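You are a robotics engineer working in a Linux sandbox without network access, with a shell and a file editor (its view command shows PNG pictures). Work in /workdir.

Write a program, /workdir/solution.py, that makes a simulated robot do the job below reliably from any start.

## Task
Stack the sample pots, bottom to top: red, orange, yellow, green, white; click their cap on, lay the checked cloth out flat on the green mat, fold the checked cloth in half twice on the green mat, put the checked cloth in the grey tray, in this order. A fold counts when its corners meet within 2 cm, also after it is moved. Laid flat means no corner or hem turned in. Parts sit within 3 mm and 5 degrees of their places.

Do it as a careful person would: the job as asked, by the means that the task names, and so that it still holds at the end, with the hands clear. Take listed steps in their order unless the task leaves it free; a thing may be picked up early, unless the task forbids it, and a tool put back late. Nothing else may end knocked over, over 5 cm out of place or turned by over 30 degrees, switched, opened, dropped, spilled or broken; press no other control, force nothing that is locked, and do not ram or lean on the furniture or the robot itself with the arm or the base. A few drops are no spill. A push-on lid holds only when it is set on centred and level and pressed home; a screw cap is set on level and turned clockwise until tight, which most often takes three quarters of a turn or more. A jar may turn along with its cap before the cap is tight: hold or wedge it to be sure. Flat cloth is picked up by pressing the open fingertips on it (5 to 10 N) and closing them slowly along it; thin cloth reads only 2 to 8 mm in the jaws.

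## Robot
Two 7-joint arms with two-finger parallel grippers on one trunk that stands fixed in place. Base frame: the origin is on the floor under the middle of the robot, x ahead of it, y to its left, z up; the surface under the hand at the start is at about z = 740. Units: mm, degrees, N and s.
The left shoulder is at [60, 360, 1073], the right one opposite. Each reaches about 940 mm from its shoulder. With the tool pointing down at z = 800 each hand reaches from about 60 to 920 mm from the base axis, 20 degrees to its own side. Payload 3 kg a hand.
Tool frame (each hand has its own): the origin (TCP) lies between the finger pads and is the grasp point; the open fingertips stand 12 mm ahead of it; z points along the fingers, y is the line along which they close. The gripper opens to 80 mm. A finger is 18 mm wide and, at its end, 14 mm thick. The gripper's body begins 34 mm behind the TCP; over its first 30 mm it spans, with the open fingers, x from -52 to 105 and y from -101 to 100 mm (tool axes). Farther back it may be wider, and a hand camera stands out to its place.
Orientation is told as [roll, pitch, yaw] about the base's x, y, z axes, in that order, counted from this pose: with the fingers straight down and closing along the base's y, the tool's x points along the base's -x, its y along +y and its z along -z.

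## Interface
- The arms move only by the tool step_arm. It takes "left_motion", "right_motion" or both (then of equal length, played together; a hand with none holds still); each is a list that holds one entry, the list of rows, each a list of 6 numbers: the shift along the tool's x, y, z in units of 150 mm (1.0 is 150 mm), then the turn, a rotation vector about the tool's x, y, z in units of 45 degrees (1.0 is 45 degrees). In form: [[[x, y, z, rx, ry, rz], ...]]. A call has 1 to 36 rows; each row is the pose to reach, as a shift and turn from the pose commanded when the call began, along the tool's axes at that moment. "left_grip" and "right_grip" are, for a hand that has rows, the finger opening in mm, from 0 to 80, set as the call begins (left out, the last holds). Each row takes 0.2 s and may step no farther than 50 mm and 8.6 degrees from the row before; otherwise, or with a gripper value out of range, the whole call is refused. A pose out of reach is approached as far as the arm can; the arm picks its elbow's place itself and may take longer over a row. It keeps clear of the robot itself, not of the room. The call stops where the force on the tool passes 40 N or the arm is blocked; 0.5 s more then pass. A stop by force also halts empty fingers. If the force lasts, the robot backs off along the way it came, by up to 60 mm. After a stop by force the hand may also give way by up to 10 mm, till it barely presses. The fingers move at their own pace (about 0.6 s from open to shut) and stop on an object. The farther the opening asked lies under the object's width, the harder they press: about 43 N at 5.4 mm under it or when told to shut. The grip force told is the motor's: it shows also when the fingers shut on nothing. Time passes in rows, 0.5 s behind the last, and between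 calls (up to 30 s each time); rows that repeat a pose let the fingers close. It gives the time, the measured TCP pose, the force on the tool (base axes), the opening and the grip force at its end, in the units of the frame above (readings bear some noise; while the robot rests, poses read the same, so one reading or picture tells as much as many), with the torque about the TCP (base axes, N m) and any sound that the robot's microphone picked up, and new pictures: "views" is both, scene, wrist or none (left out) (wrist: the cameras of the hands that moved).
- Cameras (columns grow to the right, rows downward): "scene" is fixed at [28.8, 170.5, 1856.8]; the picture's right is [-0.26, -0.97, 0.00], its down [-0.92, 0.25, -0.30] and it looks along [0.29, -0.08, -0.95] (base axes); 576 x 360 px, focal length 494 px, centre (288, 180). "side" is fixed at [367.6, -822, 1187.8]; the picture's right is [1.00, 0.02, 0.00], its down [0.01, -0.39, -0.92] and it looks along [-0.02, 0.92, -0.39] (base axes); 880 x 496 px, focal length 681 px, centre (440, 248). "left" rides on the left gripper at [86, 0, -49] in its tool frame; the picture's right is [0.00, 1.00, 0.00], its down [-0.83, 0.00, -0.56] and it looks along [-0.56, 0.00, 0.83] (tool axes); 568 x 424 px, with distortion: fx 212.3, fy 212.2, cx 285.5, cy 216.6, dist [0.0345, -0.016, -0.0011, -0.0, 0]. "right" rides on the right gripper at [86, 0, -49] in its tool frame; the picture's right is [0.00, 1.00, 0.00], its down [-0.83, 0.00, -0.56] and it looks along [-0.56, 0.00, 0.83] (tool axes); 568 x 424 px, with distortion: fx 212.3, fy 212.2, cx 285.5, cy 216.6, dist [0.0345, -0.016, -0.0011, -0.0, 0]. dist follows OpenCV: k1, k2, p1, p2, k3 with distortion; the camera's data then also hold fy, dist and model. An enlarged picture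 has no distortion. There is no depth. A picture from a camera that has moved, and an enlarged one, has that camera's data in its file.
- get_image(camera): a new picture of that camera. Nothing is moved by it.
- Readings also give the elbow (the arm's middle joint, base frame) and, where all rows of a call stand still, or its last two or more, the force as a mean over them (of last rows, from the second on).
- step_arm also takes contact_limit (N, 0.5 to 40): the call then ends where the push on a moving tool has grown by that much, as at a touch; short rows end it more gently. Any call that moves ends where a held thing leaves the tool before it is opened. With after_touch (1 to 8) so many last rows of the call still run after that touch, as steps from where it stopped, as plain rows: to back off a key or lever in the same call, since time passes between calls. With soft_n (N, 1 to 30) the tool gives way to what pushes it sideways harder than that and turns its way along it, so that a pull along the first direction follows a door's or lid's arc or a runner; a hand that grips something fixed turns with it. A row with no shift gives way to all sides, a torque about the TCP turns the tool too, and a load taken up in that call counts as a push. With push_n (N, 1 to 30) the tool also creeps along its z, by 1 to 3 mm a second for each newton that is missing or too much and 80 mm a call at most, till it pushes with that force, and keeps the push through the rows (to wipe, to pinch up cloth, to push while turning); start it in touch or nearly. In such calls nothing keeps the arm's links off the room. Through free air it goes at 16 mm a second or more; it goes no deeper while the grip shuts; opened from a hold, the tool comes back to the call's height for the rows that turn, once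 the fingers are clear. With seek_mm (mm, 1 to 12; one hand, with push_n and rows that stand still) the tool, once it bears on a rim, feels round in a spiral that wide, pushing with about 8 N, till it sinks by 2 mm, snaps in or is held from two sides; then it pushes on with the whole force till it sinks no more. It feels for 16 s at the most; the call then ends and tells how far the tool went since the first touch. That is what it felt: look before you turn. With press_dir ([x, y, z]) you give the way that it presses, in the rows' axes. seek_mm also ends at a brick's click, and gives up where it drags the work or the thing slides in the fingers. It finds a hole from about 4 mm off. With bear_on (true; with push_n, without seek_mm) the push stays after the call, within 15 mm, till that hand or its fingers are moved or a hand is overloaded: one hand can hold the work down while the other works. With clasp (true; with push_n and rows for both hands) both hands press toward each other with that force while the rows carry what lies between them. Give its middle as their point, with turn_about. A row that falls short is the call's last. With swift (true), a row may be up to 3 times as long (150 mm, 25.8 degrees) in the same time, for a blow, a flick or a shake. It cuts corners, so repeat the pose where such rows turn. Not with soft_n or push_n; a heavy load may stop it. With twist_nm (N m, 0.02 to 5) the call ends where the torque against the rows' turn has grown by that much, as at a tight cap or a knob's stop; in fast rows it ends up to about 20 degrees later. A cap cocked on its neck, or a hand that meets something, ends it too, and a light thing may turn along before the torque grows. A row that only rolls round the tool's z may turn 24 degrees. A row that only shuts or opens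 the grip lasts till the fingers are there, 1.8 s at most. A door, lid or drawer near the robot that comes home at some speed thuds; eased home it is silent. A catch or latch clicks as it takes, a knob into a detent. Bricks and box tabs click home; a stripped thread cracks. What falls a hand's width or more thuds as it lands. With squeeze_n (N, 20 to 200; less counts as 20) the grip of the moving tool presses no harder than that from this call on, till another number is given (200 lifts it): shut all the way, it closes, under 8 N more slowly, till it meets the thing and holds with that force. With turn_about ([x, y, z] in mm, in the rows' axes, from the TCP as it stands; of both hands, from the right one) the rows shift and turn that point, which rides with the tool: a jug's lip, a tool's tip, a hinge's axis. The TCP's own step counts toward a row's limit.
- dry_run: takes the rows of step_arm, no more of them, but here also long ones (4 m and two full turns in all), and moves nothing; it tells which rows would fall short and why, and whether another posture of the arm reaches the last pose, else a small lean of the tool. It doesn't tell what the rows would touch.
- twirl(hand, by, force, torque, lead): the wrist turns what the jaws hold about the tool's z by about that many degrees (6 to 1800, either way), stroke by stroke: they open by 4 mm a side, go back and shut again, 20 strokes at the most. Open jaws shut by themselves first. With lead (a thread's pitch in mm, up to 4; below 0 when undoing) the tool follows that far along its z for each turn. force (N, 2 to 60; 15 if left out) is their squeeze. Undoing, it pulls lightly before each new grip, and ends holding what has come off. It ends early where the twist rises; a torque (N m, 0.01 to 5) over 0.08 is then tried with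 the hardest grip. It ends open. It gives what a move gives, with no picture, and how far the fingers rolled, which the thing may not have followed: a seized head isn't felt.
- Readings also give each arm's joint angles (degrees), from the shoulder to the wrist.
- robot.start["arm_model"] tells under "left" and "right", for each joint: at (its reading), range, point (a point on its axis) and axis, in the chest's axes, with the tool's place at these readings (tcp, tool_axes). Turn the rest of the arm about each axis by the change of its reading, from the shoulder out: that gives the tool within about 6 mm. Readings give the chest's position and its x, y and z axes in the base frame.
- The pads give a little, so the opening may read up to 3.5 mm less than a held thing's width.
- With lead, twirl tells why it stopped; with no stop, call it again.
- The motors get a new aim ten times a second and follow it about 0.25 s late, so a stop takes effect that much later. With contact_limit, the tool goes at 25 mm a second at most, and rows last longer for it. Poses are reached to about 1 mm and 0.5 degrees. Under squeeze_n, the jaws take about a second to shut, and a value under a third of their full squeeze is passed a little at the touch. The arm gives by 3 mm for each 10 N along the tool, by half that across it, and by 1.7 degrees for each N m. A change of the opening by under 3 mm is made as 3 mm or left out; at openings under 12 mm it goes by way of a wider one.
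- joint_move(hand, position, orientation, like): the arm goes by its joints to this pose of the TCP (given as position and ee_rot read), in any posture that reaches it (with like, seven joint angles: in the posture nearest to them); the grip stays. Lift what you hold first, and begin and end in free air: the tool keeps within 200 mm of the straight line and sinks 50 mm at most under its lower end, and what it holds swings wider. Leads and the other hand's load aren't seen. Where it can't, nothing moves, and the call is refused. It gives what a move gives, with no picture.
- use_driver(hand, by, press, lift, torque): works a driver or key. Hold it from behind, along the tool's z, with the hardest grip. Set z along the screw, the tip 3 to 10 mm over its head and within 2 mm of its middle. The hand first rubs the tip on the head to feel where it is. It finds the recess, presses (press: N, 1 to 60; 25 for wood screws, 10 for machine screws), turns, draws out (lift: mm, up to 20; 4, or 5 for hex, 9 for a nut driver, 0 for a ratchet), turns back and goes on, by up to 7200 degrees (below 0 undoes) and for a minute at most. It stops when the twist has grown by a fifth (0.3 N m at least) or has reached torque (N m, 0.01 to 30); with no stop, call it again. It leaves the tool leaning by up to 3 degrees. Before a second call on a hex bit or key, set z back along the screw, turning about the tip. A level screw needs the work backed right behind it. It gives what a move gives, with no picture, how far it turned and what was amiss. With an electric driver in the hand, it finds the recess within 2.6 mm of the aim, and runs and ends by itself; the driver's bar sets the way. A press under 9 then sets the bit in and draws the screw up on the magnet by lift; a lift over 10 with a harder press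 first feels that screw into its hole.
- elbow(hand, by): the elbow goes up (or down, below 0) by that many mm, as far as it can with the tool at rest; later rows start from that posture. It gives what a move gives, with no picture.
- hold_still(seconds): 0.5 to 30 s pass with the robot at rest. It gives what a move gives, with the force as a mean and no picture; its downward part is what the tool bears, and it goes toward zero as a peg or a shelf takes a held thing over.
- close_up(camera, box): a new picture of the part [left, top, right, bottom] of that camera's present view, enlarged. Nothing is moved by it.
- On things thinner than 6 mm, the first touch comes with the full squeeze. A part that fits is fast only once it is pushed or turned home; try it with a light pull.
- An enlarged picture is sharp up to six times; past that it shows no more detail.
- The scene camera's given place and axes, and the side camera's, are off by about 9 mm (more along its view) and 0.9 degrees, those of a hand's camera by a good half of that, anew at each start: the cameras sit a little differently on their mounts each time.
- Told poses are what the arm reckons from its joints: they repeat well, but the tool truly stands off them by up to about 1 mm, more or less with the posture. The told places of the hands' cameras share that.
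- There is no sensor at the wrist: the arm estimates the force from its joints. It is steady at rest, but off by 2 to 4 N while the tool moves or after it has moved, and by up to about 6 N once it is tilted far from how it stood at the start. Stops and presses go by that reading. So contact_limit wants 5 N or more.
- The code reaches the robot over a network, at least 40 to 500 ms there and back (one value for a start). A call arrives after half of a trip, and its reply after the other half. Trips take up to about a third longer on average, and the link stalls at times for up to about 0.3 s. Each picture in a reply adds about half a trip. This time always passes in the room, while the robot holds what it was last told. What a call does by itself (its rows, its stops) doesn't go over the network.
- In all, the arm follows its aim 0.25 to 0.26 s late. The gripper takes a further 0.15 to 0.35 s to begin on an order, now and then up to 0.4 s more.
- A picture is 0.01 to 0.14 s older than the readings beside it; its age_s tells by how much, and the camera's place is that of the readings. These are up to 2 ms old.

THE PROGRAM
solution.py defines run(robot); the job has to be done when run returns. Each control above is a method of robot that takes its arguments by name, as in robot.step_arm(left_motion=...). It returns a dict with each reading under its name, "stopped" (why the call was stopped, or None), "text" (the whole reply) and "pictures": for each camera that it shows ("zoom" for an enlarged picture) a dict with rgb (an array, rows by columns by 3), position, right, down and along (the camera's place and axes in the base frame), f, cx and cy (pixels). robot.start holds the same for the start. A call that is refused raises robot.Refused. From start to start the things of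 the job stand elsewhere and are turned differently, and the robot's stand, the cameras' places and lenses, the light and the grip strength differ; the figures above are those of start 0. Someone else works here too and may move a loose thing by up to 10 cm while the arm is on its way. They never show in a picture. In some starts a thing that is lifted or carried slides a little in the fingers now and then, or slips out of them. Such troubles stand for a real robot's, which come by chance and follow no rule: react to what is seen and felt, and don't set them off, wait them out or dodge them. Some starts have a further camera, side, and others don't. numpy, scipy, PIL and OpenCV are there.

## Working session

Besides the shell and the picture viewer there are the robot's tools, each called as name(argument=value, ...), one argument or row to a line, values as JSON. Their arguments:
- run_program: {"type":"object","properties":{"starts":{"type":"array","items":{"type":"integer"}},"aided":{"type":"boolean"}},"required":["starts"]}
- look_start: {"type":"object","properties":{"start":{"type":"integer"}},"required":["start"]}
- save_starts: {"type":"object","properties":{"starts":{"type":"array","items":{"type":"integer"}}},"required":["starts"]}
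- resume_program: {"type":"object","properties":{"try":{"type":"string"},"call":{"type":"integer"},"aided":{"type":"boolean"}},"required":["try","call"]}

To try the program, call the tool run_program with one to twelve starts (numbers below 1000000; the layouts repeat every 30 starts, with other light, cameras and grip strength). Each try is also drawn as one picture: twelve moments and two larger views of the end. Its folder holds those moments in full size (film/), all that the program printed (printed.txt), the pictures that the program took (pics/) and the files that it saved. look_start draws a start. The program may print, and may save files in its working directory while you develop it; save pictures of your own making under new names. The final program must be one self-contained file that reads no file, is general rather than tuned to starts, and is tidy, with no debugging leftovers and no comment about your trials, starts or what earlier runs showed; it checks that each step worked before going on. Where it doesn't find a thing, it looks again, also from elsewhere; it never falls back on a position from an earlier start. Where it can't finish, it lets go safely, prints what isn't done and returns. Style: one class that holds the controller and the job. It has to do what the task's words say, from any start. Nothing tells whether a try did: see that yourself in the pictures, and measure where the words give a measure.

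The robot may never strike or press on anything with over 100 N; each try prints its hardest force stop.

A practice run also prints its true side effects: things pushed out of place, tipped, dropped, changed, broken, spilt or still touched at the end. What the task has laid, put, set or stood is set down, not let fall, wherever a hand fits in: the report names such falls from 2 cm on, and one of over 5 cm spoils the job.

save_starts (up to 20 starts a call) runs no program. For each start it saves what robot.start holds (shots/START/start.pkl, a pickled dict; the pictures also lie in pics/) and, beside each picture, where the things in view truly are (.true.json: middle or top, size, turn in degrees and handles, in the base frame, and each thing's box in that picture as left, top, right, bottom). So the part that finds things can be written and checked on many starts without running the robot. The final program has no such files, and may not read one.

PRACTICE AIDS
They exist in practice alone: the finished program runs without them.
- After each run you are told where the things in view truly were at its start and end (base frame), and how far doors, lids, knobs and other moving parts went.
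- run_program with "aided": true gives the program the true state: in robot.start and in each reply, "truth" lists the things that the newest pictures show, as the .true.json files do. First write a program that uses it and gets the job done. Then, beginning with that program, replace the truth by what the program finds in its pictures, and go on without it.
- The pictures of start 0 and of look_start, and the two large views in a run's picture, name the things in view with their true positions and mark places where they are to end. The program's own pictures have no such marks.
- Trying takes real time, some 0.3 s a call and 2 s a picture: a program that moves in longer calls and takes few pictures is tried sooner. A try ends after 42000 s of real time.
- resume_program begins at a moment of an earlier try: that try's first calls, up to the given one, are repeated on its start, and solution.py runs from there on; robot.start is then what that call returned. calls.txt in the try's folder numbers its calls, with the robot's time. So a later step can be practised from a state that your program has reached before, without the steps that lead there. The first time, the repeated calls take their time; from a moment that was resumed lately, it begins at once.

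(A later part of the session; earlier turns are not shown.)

View /workdir/pics/m.png

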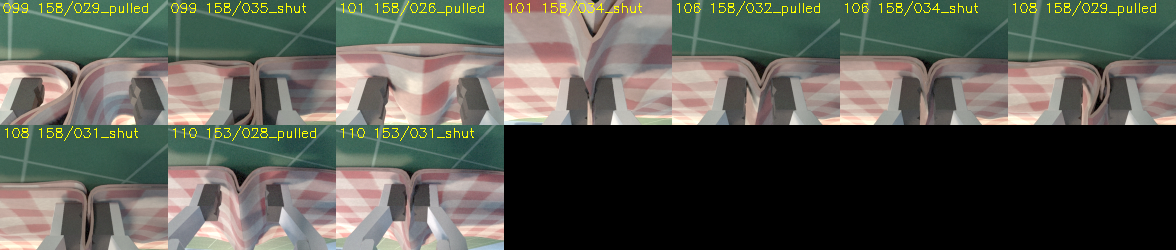

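```bash
cd /workdir; wc -l src/*.py; cat src/a_head.py src/d_cloth.py src/e_core.py
```

```text
  116 src/a_head.py
  175 src/b_cam.py
   62 src/c_pots.py
  173 src/d_cloth.py
  138 src/e_core.py
  147 src/f_pots.py
  344 src/g_spread.py
  214 src/h_fold.py
    4 src/z_run.py
 1373 total
"""Stacks and caps the sample pots, then spreads the checked cloth, folds it twice and puts it in the tray.

Everything is found with the hand cameras, whose mounts are first calibrated on the grid of the mat.
Lengths are in mm, angles in degrees, and places in the base frame.
"""
from contextlib import suppress
from itertools import permutations

import cv2
import numpy as np
from scipy import ndimage, optimize
from scipy.spatial import cKDTree
from scipy.spatial.transform import Rotation

HANDS = ("left", "right")
SIDE = {"left": 1, "right": -1}
X, Y, Z = np.eye(3)
SHOULDER = {hand: 60 * X + 360 * SIDE[hand] * Y for hand in HANDS}
WRIST = 207.0           # how far the wrist is behind the TCP
SWIFT = 148.0           # the length of a row in a fling
FINGER_LINE = 0.24      # the fingers hide what lies lower than this in a hand picture (tangent of the angle)

TABLE, TABLE_EDGE = 740.0, 235.0
MAT = np.array([440.0, 570.0])
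MAT_GRID = 50.0
TRAY = np.array([229.0, 259.0])
TRAY_RIM, TRAY_FLOOR = 30.0, 4.0

# The parts of the stack from the bottom up, with their looks as looks_of tells them.
PARTS = {"red": (1.0, 0.0, 0), "orange": (0.45, -0.5, 0), "yellow": (0.1, -0.75, 0), "green": (-0.15, -0.75, 0),
         "white": (0.08, -0.1, 0), "cap": (0.0, 0.0, 1)}
POT_RADIUS, POT_HEIGHT, CAP_HEIGHT, NESTING = 26.0, 40.0, 17.0, 6.0

LONG, SHORT, CHECK_PERIOD = 412.0, 352.0, 40.0
# The least and the greatest length and width that the cloth shows when it is roughly spread, and after each good fold.
SPREAD = (388, 328), (436, 376)
FOLDED = ((398, 338), (428, 368)), ((202, 342), (222, 370)), ((200, 170), (225, 195))
BITE = 30.0             # how much of a corner the jaws take
TWO_LAYERS = 3.1        # the widest opening of jaws that hold a ridge of single cloth
WIDEST = np.hypot(LONG, SHORT) - 2 * BITE
GAP = 8.0               # how far outside an edge the outer finger comes down for a pinch
PAT = 4.5               # the height at which the fingertips flatten cloth without bearing on the mat
# How the hands take the cloth: the yaw that each prefers, counted from the straight way out of its shoulder, and its pitch.
CASTING = {"left": (69, 25), "right": (-69, 15)}
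LAYING = {"left": (69, 0), "right": (40, 0)}
# The way of a hand that casts hanging cloth out behind it: along the mat and above it, in lengths of the cloth.
CAST = ((0.59, 0.93), (0.41, 0.92), (0.22, 0.92), (0.04, 0.92), (0.22, 0.83), (1.0, 0.02))
STEPS = 300             # how often the cloth is looked at and handled before the job is given up


class Setback(Exception):
    """A step did not work, but may be tried again."""


class GiveUp(Exception):
    """The job cannot be finished."""


# Geometry

def at(point, height):
    return np.array([point[0], point[1], height], float)


def unit(vector):
    return vector / np.linalg.norm(vector)


def apart(first, second):
    """The distance between points, seen from above."""
    return np.linalg.norm((first - second)[..., :2], axis=-1)


def heading(angle):
    return np.cos(np.radians(angle)) * X + np.sin(np.radians(angle)) * Y


def bearing(vector):
    return np.degrees(np.arctan2(vector[1], vector[0]))


def nearest_turn(angle, wanted, period):
    return wanted + (angle - wanted + period / 2) % period - period / 2


def turn(rotation_vector):
    return Rotation.from_rotvec(rotation_vector, degrees=True).as_matrix()


def turn_between(first, second):
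    return Rotation.from_matrix(first.T @ second).as_rotvec(degrees=True)


def tool(yaw=0.0, pitch=0.0, roll=0.0):
    """The tool's axes; a positive pitch leans the hand so that its camera rises."""
    return Rotation.from_euler("xyz", [roll, pitch, yaw], degrees=True).as_matrix() @ np.diag([-1.0, 1.0, -1.0])


def pointed(axes, towards, angle):
    """These axes, leaned so that the fingers point a little towards a level direction."""
    return turn(np.cross(-Z, towards) * angle) @ axes


def jaws_along(hand, point, direction, hold):
    """The axes within a hand's range at which its jaws close best along a level direction, and how far they are off."""
    straight, (preferred, pitch) = bearing(point - SHOULDER[hand]), hold[hand]
    yaw = nearest_turn(bearing(direction) + 90, straight + preferred, 180)
    skew = np.clip(yaw, straight - 120, straight + 120) - yaw
    return tool(yaw + skew, max(pitch, np.interp(apart(point, SHOULDER[hand]), [265, 315], [15, 0]))), skew


def tcp_over(point, axes):
    """Where the TCP is when the lowest edges of the fingertips are at this point."""
    return point - 12 * axes[:, 2] + 9 * axes[:, 0] * np.clip(10 * axes[2, 0], -1, 1)


# The cloth, as the points of the table that it covers, one to the square mm

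def cloth_coloured(rgb):
    red, blue = tints(rgb)
    return (red > -0.06) & (blue > -0.6)


def find_cloth(picture, mat):
    """The largest patch of cloth colour that has red checks all over, or None."""
    grid = level_grid(mat + 2 * Z, (330, 400))
    rgb, seen = colours_at(picture, grid)
    coloured = cloth_coloured(rgb) & seen
    checked = cv2.dilate((coloured & (tints(rgb)[0] > 0.6)).astype(np.uint8), disc(30))
    patches = ndimage.label(cv2.morphologyEx(checked * coloured, cv2.MORPH_OPEN, disc(2)))[0]
    sizes = np.bincount(patches.ravel(), minlength=2)[1:]
    return grid[ndimage.binary_fill_holes(patches == 1 + sizes.argmax())] if sizes.max() > 8000 else None


def dyed_part(picture, cloth):
    """The cloth without its white checks, which can't be told from a grey ground."""
    grid = level_grid(np.round(cloth.mean(0)), (260, 260))
    red = tints(colours_at(picture, grid)[0], 1.5)[0]
    within = cKDTree(cloth).query(grid, distance_upper_bound=1)[0] < 1
    dyed = within & (red > np.percentile(red[within], [25, 65]).mean())
    return grid[cv2.morphologyEx(dyed.astype(np.uint8), cv2.MORPH_OPEN, disc(4)) > 0]


def tip_of(cloth, direction):
    """The tip of the cloth that points farthest in this direction, and the way from it into the cloth."""
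    tip = cloth[np.argmax(cloth @ direction)]
    return tip, unit(cloth[np.linalg.norm(cloth - tip, axis=1) < 40].mean(0) - tip)


def clean_corners(picture, cloth):
    """The cloth's tips as (point, inward, score); a corner that lies open, with checks square to its hems, scores 1."""
    steps = np.arange(3, 59, 2.0)
    along, across = np.meshgrid(steps, steps)
    waves = [wave(2 * np.pi * way.ravel() / CHECK_PERIOD) for way in (along, across) for wave in (np.sin, np.cos)]
    checks = np.linalg.qr(np.transpose(waves - np.mean(waves, axis=1, keepdims=True)))[0]
    found = []
    for direction in range(0, 360, 15):
        tip, inward = tip_of(cloth, heading(direction))
        quarters = np.sum(np.linalg.norm(cloth - tip, axis=1) < 50) / (np.pi / 4 * 50 ** 2)
        for angle in bearing(inward) + np.arange(-8, 9, 4):
            square = tip + along[..., None] * heading(angle - 45) + across[..., None] * heading(angle + 45)
            red = tints(colours_at(picture, square)[0])[0].ravel()
            fit = np.sum((red @ checks) ** 2) / (red.var() * len(red) + 1e-6)
            found.append((tip, heading(angle), fit - 0.5 * abs(quarters - 1.08)))
    found.sort(key=lambda corner: -corner[2])
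    return [corner for index, corner in enumerate(found)
            if all(np.linalg.norm(corner[0] - other[0]) > 30 for other in found[:index])]


def hem_line(cloth, outward):
    """The straight line along the cloth's outermost stretches on this side, as a normal and its product with them."""
    along = np.cross(Z, outward)
    slots = np.round(cloth @ along / 10).astype(int)
    labels = np.unique(slots)
    labels = labels[len(labels) // 10:len(labels) - len(labels) // 10]
    places, reaches = 10.0 * labels, ndimage.maximum(cloth @ outward, slots - slots.min(), labels - slots.min())
    weights = np.ones(len(places))
    for _ in range(6):
        slope, offset = np.polyfit(places, reaches, 1, w=weights)
        weights = 1 / (1 + np.maximum(slope * places + offset - reaches, 0))
    return (outward - slope * along)[:2], offset


def corners_of(cloth):
    """Where the sides of cloth that lies about square to the table meet, by the signs of x and y from its middle."""
    angle = nearest_turn(cv2.minAreaRect(cloth[:, :2].astype(np.float32))[2], 0, 90)
    ends = {x: hem_line(cloth, x * heading(angle)) for x in (1, -1)}
    sides = {y: hem_line(cloth, y * heading(angle + 90)) for y in (1, -1)}
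    return {(x, y): at(np.linalg.lstsq(*zip(ends[x], sides[y]), rcond=None)[0], TABLE) for x in ends for y in sides}


def lie_of(cloth):
    """The middle of the cloth's outline, and its turn."""
    corners = corners_of(cloth)
    return np.mean([*corners.values()], axis=0), bearing(sum(y * corner for (_, y), corner in corners.items())) - 90


def sides_of(cloth):
    """The lengths of the far and the left side, and those of the near and the right side."""
    corners = corners_of(cloth)
    return np.array([[apart(corners[s, 1], corners[s, -1]), apart(corners[1, s], corners[-1, s])] for s in (1, -1)])


def measures(cloth, least, most, filled=0.955):
    """Whether the cloth fills an outline that lies across the table and has sides within these limits."""
    sides = sides_of(cloth)
    return ((least < sides) & (sides < most)).all() and len(cloth) > filled * sides.mean(0).prod()


def dents_of(cloth):
    """Where a corner or hem falls short of the cloth's straight outline, as (depth, point, outward), deepest first."""
    corners = corners_of(cloth)
    rim = [(corner, unit(x * X + y * Y)) for (x, y), corner in corners.items()]
    for sign in (1, -1):
        rim += [(point, sign * X) for point in np.linspace(corners[sign, -1], corners[sign, 1], 28)[2:-2]]
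        rim += [(point, sign * Y) for point in np.linspace(corners[-1, sign], corners[1, sign], 24)[2:-2]]
    depths = cKDTree(cloth[:, :2]).query([point[:2] for point, _ in rim])[0]
    dents = []
    for index in np.argsort(-depths):
        if all(apart(rim[index][0], point) > 45 for _, point, _ in dents):
            dents.append((depths[index], *rim[index]))
    return dents


def lies_flat(cloth, slack):
    return measures(cloth, *FOLDED[0]) and len(cloth) > 0.975 * LONG * SHORT and dents_of(cloth)[0][0] < slack


def corner_frame(cloth, x, y):
    """The corner with these signs, and the ways from it along its two sides."""
    corners = corners_of(cloth)
    return corners[x, y], np.array([unit(corners[-x, y] - corners[x, y]), unit(corners[x, -y] - corners[x, y])])


def check_phases(picture, corner, sides, start=25, periods=2):
    """Where the red stripes lie along the two sides that run from a corner, as the angles of complex numbers."""
    steps = start + np.arange(periods * CHECK_PERIOD)
    red = tints(colours_at(picture, corner + steps[:, None, None] * sides[0] + steps[:, None] * sides[1])[0])[0]
    return np.array([red.mean(1), red.mean(0)]) @ np.exp(2j * np.pi * steps / CHECK_PERIOD)


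def stripe_phase(picture, middle, along):
    """Where the red stripes lie round this point along a level direction, as the angle of a complex number."""
    steps = np.arange(CHECK_PERIOD) - CHECK_PERIOD / 2
    patch = middle + steps[:, None, None] * along + np.arange(-4, 5)[:, None] * np.cross(Z, along)
    return tints(colours_at(picture, patch)[0])[0].mean(1) @ np.exp(2j * np.pi * steps / CHECK_PERIOD)


def check_shift(phases, reference, about=0):
    """How far the checks are shifted along both sides, taking the shift that is nearest to what is expected."""
    return nearest_turn(np.angle(phases / reference) * CHECK_PERIOD / (2 * np.pi), about, CHECK_PERIOD)


def shortfall(picture, corner, sides, reference):
    """How far the top layer's corner lies from this one, told by the phases that its checks had on the flat cloth."""
    rough = check_shift(check_phases(picture, corner, sides), reference, 12)
    return np.linalg.norm(rough + check_shift(check_phases(picture, corner + rough @ sides, sides, 8, 1), reference))


def lies_across(cloth):
    """Whether the cloth reaches as far across the table, and as far along it, as if its long hems ran across."""
    depth, width = np.ptp(cloth @ turn(lie_of(cloth)[1] * Z), axis=0)[:2]
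    return SHORT - 40 < depth < SHORT + 28 < width < LONG + 40


def far_tips(cloth):
    """The (point, inward) far corners of cloth that lies about square to the table, for both hands."""
    ways = {hand: heading(lie_of(cloth)[1] + 45 * SIDE[hand]) for hand in HANDS}
    return {hand: (cloth[cloth @ way > (cloth @ way).max() - 5].mean(0), -way) for hand, way in ways.items()}


def near_tip(cloth, side):
    """Where the near corner on this side would reach if it lay open, and the way out of the cloth there."""
    corner, sides = corner_frame(cloth, -1, side)
    part = cloth[apart(cloth, corner) < apart(cloth, corner).min() + 70]
    return corner + ((part - corner) @ sides.T).min(0) @ sides, -unit(sides.sum(0))


def far_long_hem(corners):
    """The (point, inward) corners of a long hem that lies open on the cloth's far side, for both hands, or None."""
    for left, right in permutations([corner for corner in corners if corner[2] > 0.45], 2):
        hem = left[0] - right[0]
        square = bearing(hem) + 90
        skews = nearest_turn(np.array([bearing(left[1]) - 45, bearing(right[1]) + 45]) - square, 0, 360)
        if SHORT + 20 < np.linalg.norm(hem) < LONG + 15 and abs(square - 180) < 25 and np.abs(skews).max() < 32:
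            return {"left": left[:2], "right": right[:2]}
    return None


class Job:
    """The controller of both arms and the job that it does."""

    def __init__(self, robot):
        self.robot = robot
        self.state = robot.start
        self.aim = {hand: self.pose(hand) for hand in HANDS}
        self.mount = {hand: np.zeros(6) for hand in HANDS}
        self.mat = self.tray = self.view = None
        self.heard = ""
        self.stack = []
        self.corners = []
        self.misses = []
        self.phases = {}
        self.flings = self.lays = self.smoothings = self.span = self.folds = 0

    # Moving

    def pose(self, hand):
        roll, pitch, yaw = self.state[hand + "_ee_rot"]
        return np.array(self.state[hand + "_position"], float), tool(yaw, pitch, roll)

    def place(self, hand):
        return self.pose(hand)[0]

    def opening(self, hand):
        return self.state[hand + "_opening"]

    def rows_through(self, ways, step):
        """Evenly spaced poses that take each hand through its waypoints, all hands in step."""
        rows = {hand: [self.aim[hand]] for hand in ways}
        for goals in zip(*ways.values()):
            legs = {hand: (*rows[hand][-1], point - rows[hand][-1][0], turn_between(rows[hand][-1][1], axes))
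                    for hand, (point, axes) in zip(ways, goals)}
            count = max(max(np.linalg.norm(shift) / step, np.linalg.norm(spin) / (24 if step == SWIFT else 8))
                        for _, _, shift, spin in legs.values())
            shares = np.linspace(0, 1, max(1, int(np.ceil(count))) + 1)[1:]
            for hand, (point, axes, shift, spin) in legs.items():
                rows[hand] += [(point + share * shift, axes @ turn(share * spin)) for share in shares]
        return {hand: poses[1:] for hand, poses in rows.items()}

    def move(self, ways, step=40.0, grip=None, rest=0, pressing=False, **options):
        """Takes hands to a (point, axes) pose or through a list of them; returns why it stopped early, or None."""
        ways = {hand: way if isinstance(way, list) else [way] for hand, way in ways.items()}
        rows = self.rows_through({hand: way + way[-1:] * rest for hand, way in ways.items()}, step)
        if grip is not None:
            options.update({hand + "_grip": float(grip) for hand in ways})
        for first in range(0, len(next(iter(rows.values()))), 36):
            for hand in ways:
                origin, frame = self.aim[hand]
                part = rows[hand][first:first + 36]
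                options[hand + "_motion"] = [[[*map(float, (point - origin) @ frame / 150),
                                               *map(float, turn_between(frame, axes) / 45)] for point, axes in part]]
                self.aim[hand] = part[-1]
            self.state = self.robot.step_arm(swift=step == SWIFT, **options)
            self.heard += self.state["text"].partition("heard")[2]
            for hand in ways:
                (point, axes), (aimed_point, aimed_axes) = self.pose(hand), self.aim[hand]
                astray = np.linalg.norm(point - aimed_point) > 2 or np.linalg.norm(turn_between(axes, aimed_axes)) > 1
                if self.state["stopped"] or (astray and not pressing):
                    self.aim[hand] = point, axes
            if self.state["stopped"] or "out of reach" in self.state["text"]:
                break
        return self.state["stopped"]

    def travel(self, ways, **options):
        """A move that nothing should stop."""
        stopped = self.move(ways, **options)
        if stopped:
            raise Setback(stopped)

    def shifted(self, hand, shift):
        return self.aim[hand][0] + shift, self.aim[hand][1]

    def raised(self, hand, height):
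        """The pose to which a hand rises; close to its shoulder it has to lean out to do so."""
        point, axes = self.shifted(hand, Z * max(0.0, height - self.aim[hand][0][2]))
        cramped = np.clip(325 - apart(point - WRIST * axes[:, 2], SHOULDER[hand]), 0, 80)
        return point, pointed(axes, unit(at(SHOULDER[hand] - point, 0)), np.degrees(cramped / WRIST))

    def set_grip(self, hands, opening, **options):
        return self.move({hand: self.aim[hand] for hand in hands}, grip=opening, **options)

    def untwist(self, hand):
        """Brings the elbow back up if the arm has swung it aside to reach a place near its shoulder."""
        if abs(self.state[hand + "_joint angles"][2]) > 45:
            like = [bearing(self.place(hand) - SHOULDER[hand]), 0, 0, 120, 0, 60, 0]
            try:
                self.state = self.robot.joint_move(hand=hand, position=self.state[hand + "_position"],
                                                   orientation=self.state[hand + "_ee_rot"], like=[*map(float, like)])
            except self.robot.Refused:
                return
            self.aim[hand] = self.pose(hand)

    # Looking

    def picture(self, hand, box=None):
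        reply = self.robot.close_up(camera=hand, box=box) if box else self.robot.get_image(camera=hand)
        return remounted(next(iter(reply["pictures"].values())), self.mount[hand])

    def get_bearings(self):
        """Finds the mat and calibrates both hand cameras on its grid."""
        aside = at((500, -330), 1080), tool()
        for y in (300, 450, 150):
            self.travel({"left": (at((580, y), 1130), tool(0, 24)), "right": aside}, grip=80)
            overview = self.picture("left")
            self.mat = find_mat(overview)
            if self.mat is not None:
                break
        else:
            raise GiveUp("the green mat was not found")
        stations = {"left": [(120, 0, 260, tool(0, 30)), (80, 60, 160, tool(70)), (80, 0, 160, tool()),
                             (80, -30, 160, tool(-90))],
                    "right": [(-20, -220, 240, tool(40, 25)), (-50, -200, 160, tool(120)),
                              (-20, -200, 160, tool(-30))]}
        for shift in (0 * X, 30 * X + 20 * Z):
            views = []
            for hand, poses in stations.items():
                for *offset, axes in poses:
                    self.travel({hand: (self.mat + offset + shift, axes)})
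                    views.append((hand, self.picture(hand)))
                self.park(hand)
            mounts, misfit = fit_mounts(views, self.mat)
            if misfit < 0.8:
                self.mount = mounts
                refined = find_mat(remounted(overview, mounts["left"]))
                self.mat = self.mat if refined is None else refined
                return
        raise GiveUp("the hand cameras could not be calibrated")

    def berth(self, hand):
        return self.mat + ([0, 250, 310] if hand == "left" else [-20, -480, 310]), tool()

    def park(self, *hands):
        for hand in hands:
            self.travel({hand: [self.raised(hand, 880), self.berth(hand)]})
            self.untwist(hand)
```

```bash
cd /workdir; cat src/h_fold.py src/z_run.py
```

```text
    # Folding and putting away

    def take_crease(self, poses, width):
        """Gathers the cloth under these poses into a ridge, and eases the jaws to free what is caught under the tips."""
        for _ in range(3):
            self.hover(poses, grip=width, squeeze_n=200)
            self.gather({hand: (*pose, 0 * X) for hand, pose in poses.items()}, width)
            self.move({hand: (point + 6 * Z, axes) for hand, (point, axes) in poses.items()}, squeeze_n=200)
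            for hand in poses:
                self.regrip(hand)
            poses = {hand: pose for hand, pose in poses.items() if not self.holds_cloth(hand)}
            if not poses:
                return
        raise Setback("the cloth could not be pinched up")

    def catch_ridge(self, poses, spot, across):
        """Draws the right hand's ridge across the cloth, and closes the left hand on it where it rises at this spot.

        Pressing there would gather the upper layer alone. Returns how far the cloth was drawn.
        """
        def shifted(hand, shift):
            return poses[hand][0] + shift, poses[hand][1]

        def flanks(picture, middle):
            return np.array([stripe_phase(picture, middle + 62 * way + 5 * Z, -way) for way in (along, -along)])

        along = np.cross(across, Z)
        flat, drawn_in = flanks(self.view, spot), np.zeros(2)
        self.travel({"left": [shifted("left", 60 * Z), shifted("left", 12 * Z)]}, grip=44, squeeze_n=200)
        for pull in range(6, 70, 7):
            shift = -pull * across
            self.travel({"left": shifted("left", shift + 12 * Z), "right": shifted("right", shift + (22 + pull / 3) * Z)},
                        step=6)
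            drawn_in = check_shift(flanks(self.picture("left"), spot + shift), flat, drawn_in)
            if drawn_in.sum() > 20:
                self.travel({"left": shifted("left", shift + np.diff(drawn_in) / 2 * along + 5 * Z)}, grip=30, rest=1)
                for opening in (14, 0):
                    self.set_grip(["left"], opening, rest=3)
                if self.opening("left") > TWO_LAYERS:
                    return shift
                self.set_grip(["left"], 44)
        raise Setback("the ridge did not reach the left hand")

    def hang_and_trail(self, poses, hang, angle, goal):
        """Lifts the crease that was taken at these poses until both halves hang together, and lays them at the goal.

        The halves hang down this far, and the crease faces along the angle. They are drawn up over the table's near
        edge, so that no corner is set down on its tip and tucked under.
        """
        middle, spin = at(np.mean([point for point, _ in poses.values()], axis=0), TABLE), turn(-angle * Z)

        def through(*stations):
            return {hand: [(at((x, goal[1]), TABLE + height) + spin @ (point - middle), pointed(spin @ axes, -X, lean))
                           for x, height, lean in stations] for hand, (point, axes) in poses.items()}

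        beyond = TABLE_EDGE - 25
        self.carry({hand: (point + (hang + 30) * Z, axes) for hand, (point, axes) in poses.items()}, step=20)
        self.carry(through((400, hang + 30, 25), (beyond, hang + 20, 45), (beyond, hang - 55, 45)), step=25, rest=2)
        self.carry(through((goal[0] - hang, hang - 55, 40), (goal[0], 20, 27)), step=15)
        self.set_grip(poses, 22)
        self.move(through((goal[0] + 25, 45, 27)), step=5, grip=22)
        self.let_go(*poses)
        self.park("right")
        self.folds, self.smoothings = self.folds + 1, 0

    def fold_first(self, cloth):
        """The near hem may be wavy, so its middle is told by the stripe that runs to it from the far hem's middle."""
        self.phases = {signs: check_phases(self.view, *corner_frame(cloth, *signs)) for signs in ((-1, 1), (1, 1))}
        corners, angle = corners_of(cloth), lie_of(cloth)[1]
        far, near = ((corners[x, 1] + corners[x, -1]) / 2 - 19 * x * heading(angle) for x in (1, -1))
        along = heading(angle + 90)
        near = near + check_shift(*(stripe_phase(self.view, spot, along) for spot in (near, far))) * along
        angle = bearing(far - near)
        poses = {hand: (tcp_over(spot, tool()), tool(angle)) for hand, spot in zip(HANDS, (far, near))}
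        goal = at((495, self.lane - 20), TABLE)
        self.take_crease(poses, 55)
        self.hang_and_trail(poses, LONG / 2 - 20, angle - 90, goal + (LONG / 4 - 30) * X)
        self.slide(goal, tool(), goal, tool(-70))

    def fold_second(self, cloth):
        """The crease is so short that the hands have to lean apart."""
        corners = corners_of(cloth)
        free, joined = ((corners[1, y] + corners[-1, y]) / 2 for y in (1, -1))
        across, angle = unit(free - joined), bearing(free - joined) - 90
        grips = {"left": (free - 16 * across, tool(angle - 90, -12)), "right": (joined + 11 * across, tool(angle + 90, -7))}
        poses = {hand: (tcp_over(*grip), grip[1]) for hand, grip in grips.items()}
        self.hover({"left": (free + 45 * across, grips["left"][1])})
        self.take_crease({"right": poses["right"]}, 52)
        shift = self.catch_ridge(poses, grips["left"][0], across)
        self.hang_and_trail({hand: (point + shift, axes) for hand, (point, axes) in poses.items()}, SHORT / 2 - 20, angle,
                            at((490, max(self.by_tray[1], 150)), TABLE))

    @property
    def by_tray(self):
        """Where the folded cloth lies before it goes into the tray."""
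        return at((self.tray[0][0] - 170, max(self.tray[0][1] + 272, self.mat[1] - 168)), TABLE)

    def corners_meet(self, cloth, slack):
        """Whether the corners of the top layer are as good as at those of the folded cloth's outline."""
        frames = {signs: corner_frame(cloth, *signs) for signs in list(self.phases)[:3 - self.folds]}
        return all(shortfall(self.view, corner + 6 * self.folds * Z, sides, self.phases[signs]) < slack
                   for signs, (corner, sides) in frames.items())

    def put_in_tray(self, cloth):
        """Takes the cloth where both folds meet, so that no layer can slide, and trails it over the rim."""
        self.park("left")
        self.locate_tray()
        corners = corners_of(cloth)
        inward = unit(corners[-1, 1] - corners[1, -1])
        self.pinch({"right": (corners[1, -1], inward)}, LAYING, 60, roll=2.5, creep=0.6)
        middle, angle, _ = self.tray
        end = at(middle - 70 * heading(angle + 131), TABLE + TRAY_FLOOR + 20)

        def over_tray(*stations):
            return [(end + before * heading(angle + 134) + height * Z, tool(angle + 42)) for before, height in stations]

        lift = [self.shifted("right", 15 * inward + 50 * Z), self.shifted("right", 80 * Z)]
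        self.carry({"right": lift + over_tray((220, 72))}, step=15)
        self.overview()
        self.carry({"right": over_tray((100, 72), (45, 50), (0, 0))}, step=8)
        self.set_grip(["right"], 16)
        self.move({"right": over_tray((0, 10), (-26, 12), (-26, 0), (-26, 0), (-20, 120))}, step=6, grip=16)

    def cloth_in_tray(self):
        """The cloth if it lies in the tray or over its rim, else None."""
        floor = at(self.tray[0], TABLE + TRAY_FLOOR)
        for _ in self.survey(floor - self.mat, floor - self.mat + [-40, 60, 0]):
            cloth = self.see_cloth("right", floor)
            if cloth is not None and outside(cloth, *self.tray).min() < -40:
                return dyed_part(self.view, cloth)
        return None

    def take_from_tray(self, cloth):
        inner = cloth[outside(cloth, *self.tray) < outside(cloth, *self.tray).min() + 30].mean(0)
        spot = self.tray[0] + np.clip(inner - self.tray[0], -55, 55)
        point = tcp_over(at(spot, TABLE + TRAY_FLOOR), tool())
        self.take_crease({"right": (point, tool())}, 70)
        self.carry({"right": self.raised("right", 1180)}, step=20)
        self.put_down()
        self.park("right")

    def check_tray(self):
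        """Tells whether the cloth lies folded in the tray; if it is there but not so, it goes back on the mat."""
        self.put_down()
        self.park("left")
        cloth = self.cloth_in_tray()
        if cloth is None:
            raise Setback("the cloth was not found")
        if self.folds == 2 and self.lies_stowed(cloth):
            return True
        self.folds = 0
        self.take_from_tray(cloth)
        return False

    def lies_stowed(self, cloth):
        return (measures(cloth, (190, 160), (232, 205), 0.5) and self.corners_meet(cloth, 18)
                and outside(cloth, *self.tray).max() < 10)

    def tend_cloth(self):
        """Looks at the cloth and does the next thing that it needs; tells whether it then lies folded in the tray."""
        cloth = self.overview()
        if cloth is None or np.median(outside(cloth, *self.tray)) < 0:
            return self.check_tray()
        middle, angle = lie_of(cloth)
        lane = at((490, self.lane), TABLE)
        if not self.folds:
            if self.holds_cloth("right") or not lies_flat(cloth, 7.5 if self.smoothings < 2 else 11.5):
                self.spread(cloth)
            elif apart(middle, lane) > 30 or outside(cloth, self.mat, 0, MAT).max() > 0:
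                self.drag(cloth, lane)
            else:
                self.fold_first(cloth)
        elif not measures(cloth, *FOLDED[self.folds]) or not self.corners_meet(cloth, 17):
            self.shake_out(cloth)
        elif self.folds == 1:
            self.fold_second(cloth)
        elif not self.smoothings:
            self.smoothings = 1
            self.smooth(corners_of(cloth)[-1, 1], heading(angle + 135), 14)
        elif apart(middle, self.by_tray) > 14 or abs(angle) > 6:
            self.drag(cloth, self.by_tray)
        else:
            self.put_in_tray(cloth)
            return self.check_tray()
        return False

    def fold_cloth(self):
        for _ in range(STEPS):
            try:
                if self.tend_cloth():
                    return
            except Setback:
                self.clear_hands()
        raise GiveUp("the cloth did not come to lie as it should")

    # The whole job

    def clear_hands(self):
        self.put_down()
        for hand in HANDS[::-1]:
            self.move({hand: self.berth(hand)})
            self.untwist(hand)

    def run(self):
        to_do = ["stacking and capping the pots", "laying out and folding the cloth, and putting it in the tray"]
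        try:
            self.get_bearings()
            for step in (self.stack_pots, self.fold_cloth):
                step()
                self.clear_hands()
                del to_do[0]
        except (GiveUp, Setback, self.robot.Refused) as reason:
            print(f"Stopped, because {reason}. Not done: {'; '.join(to_do)}.")
            self.clear_hands()


def run(robot):
    Job(robot).run()
```

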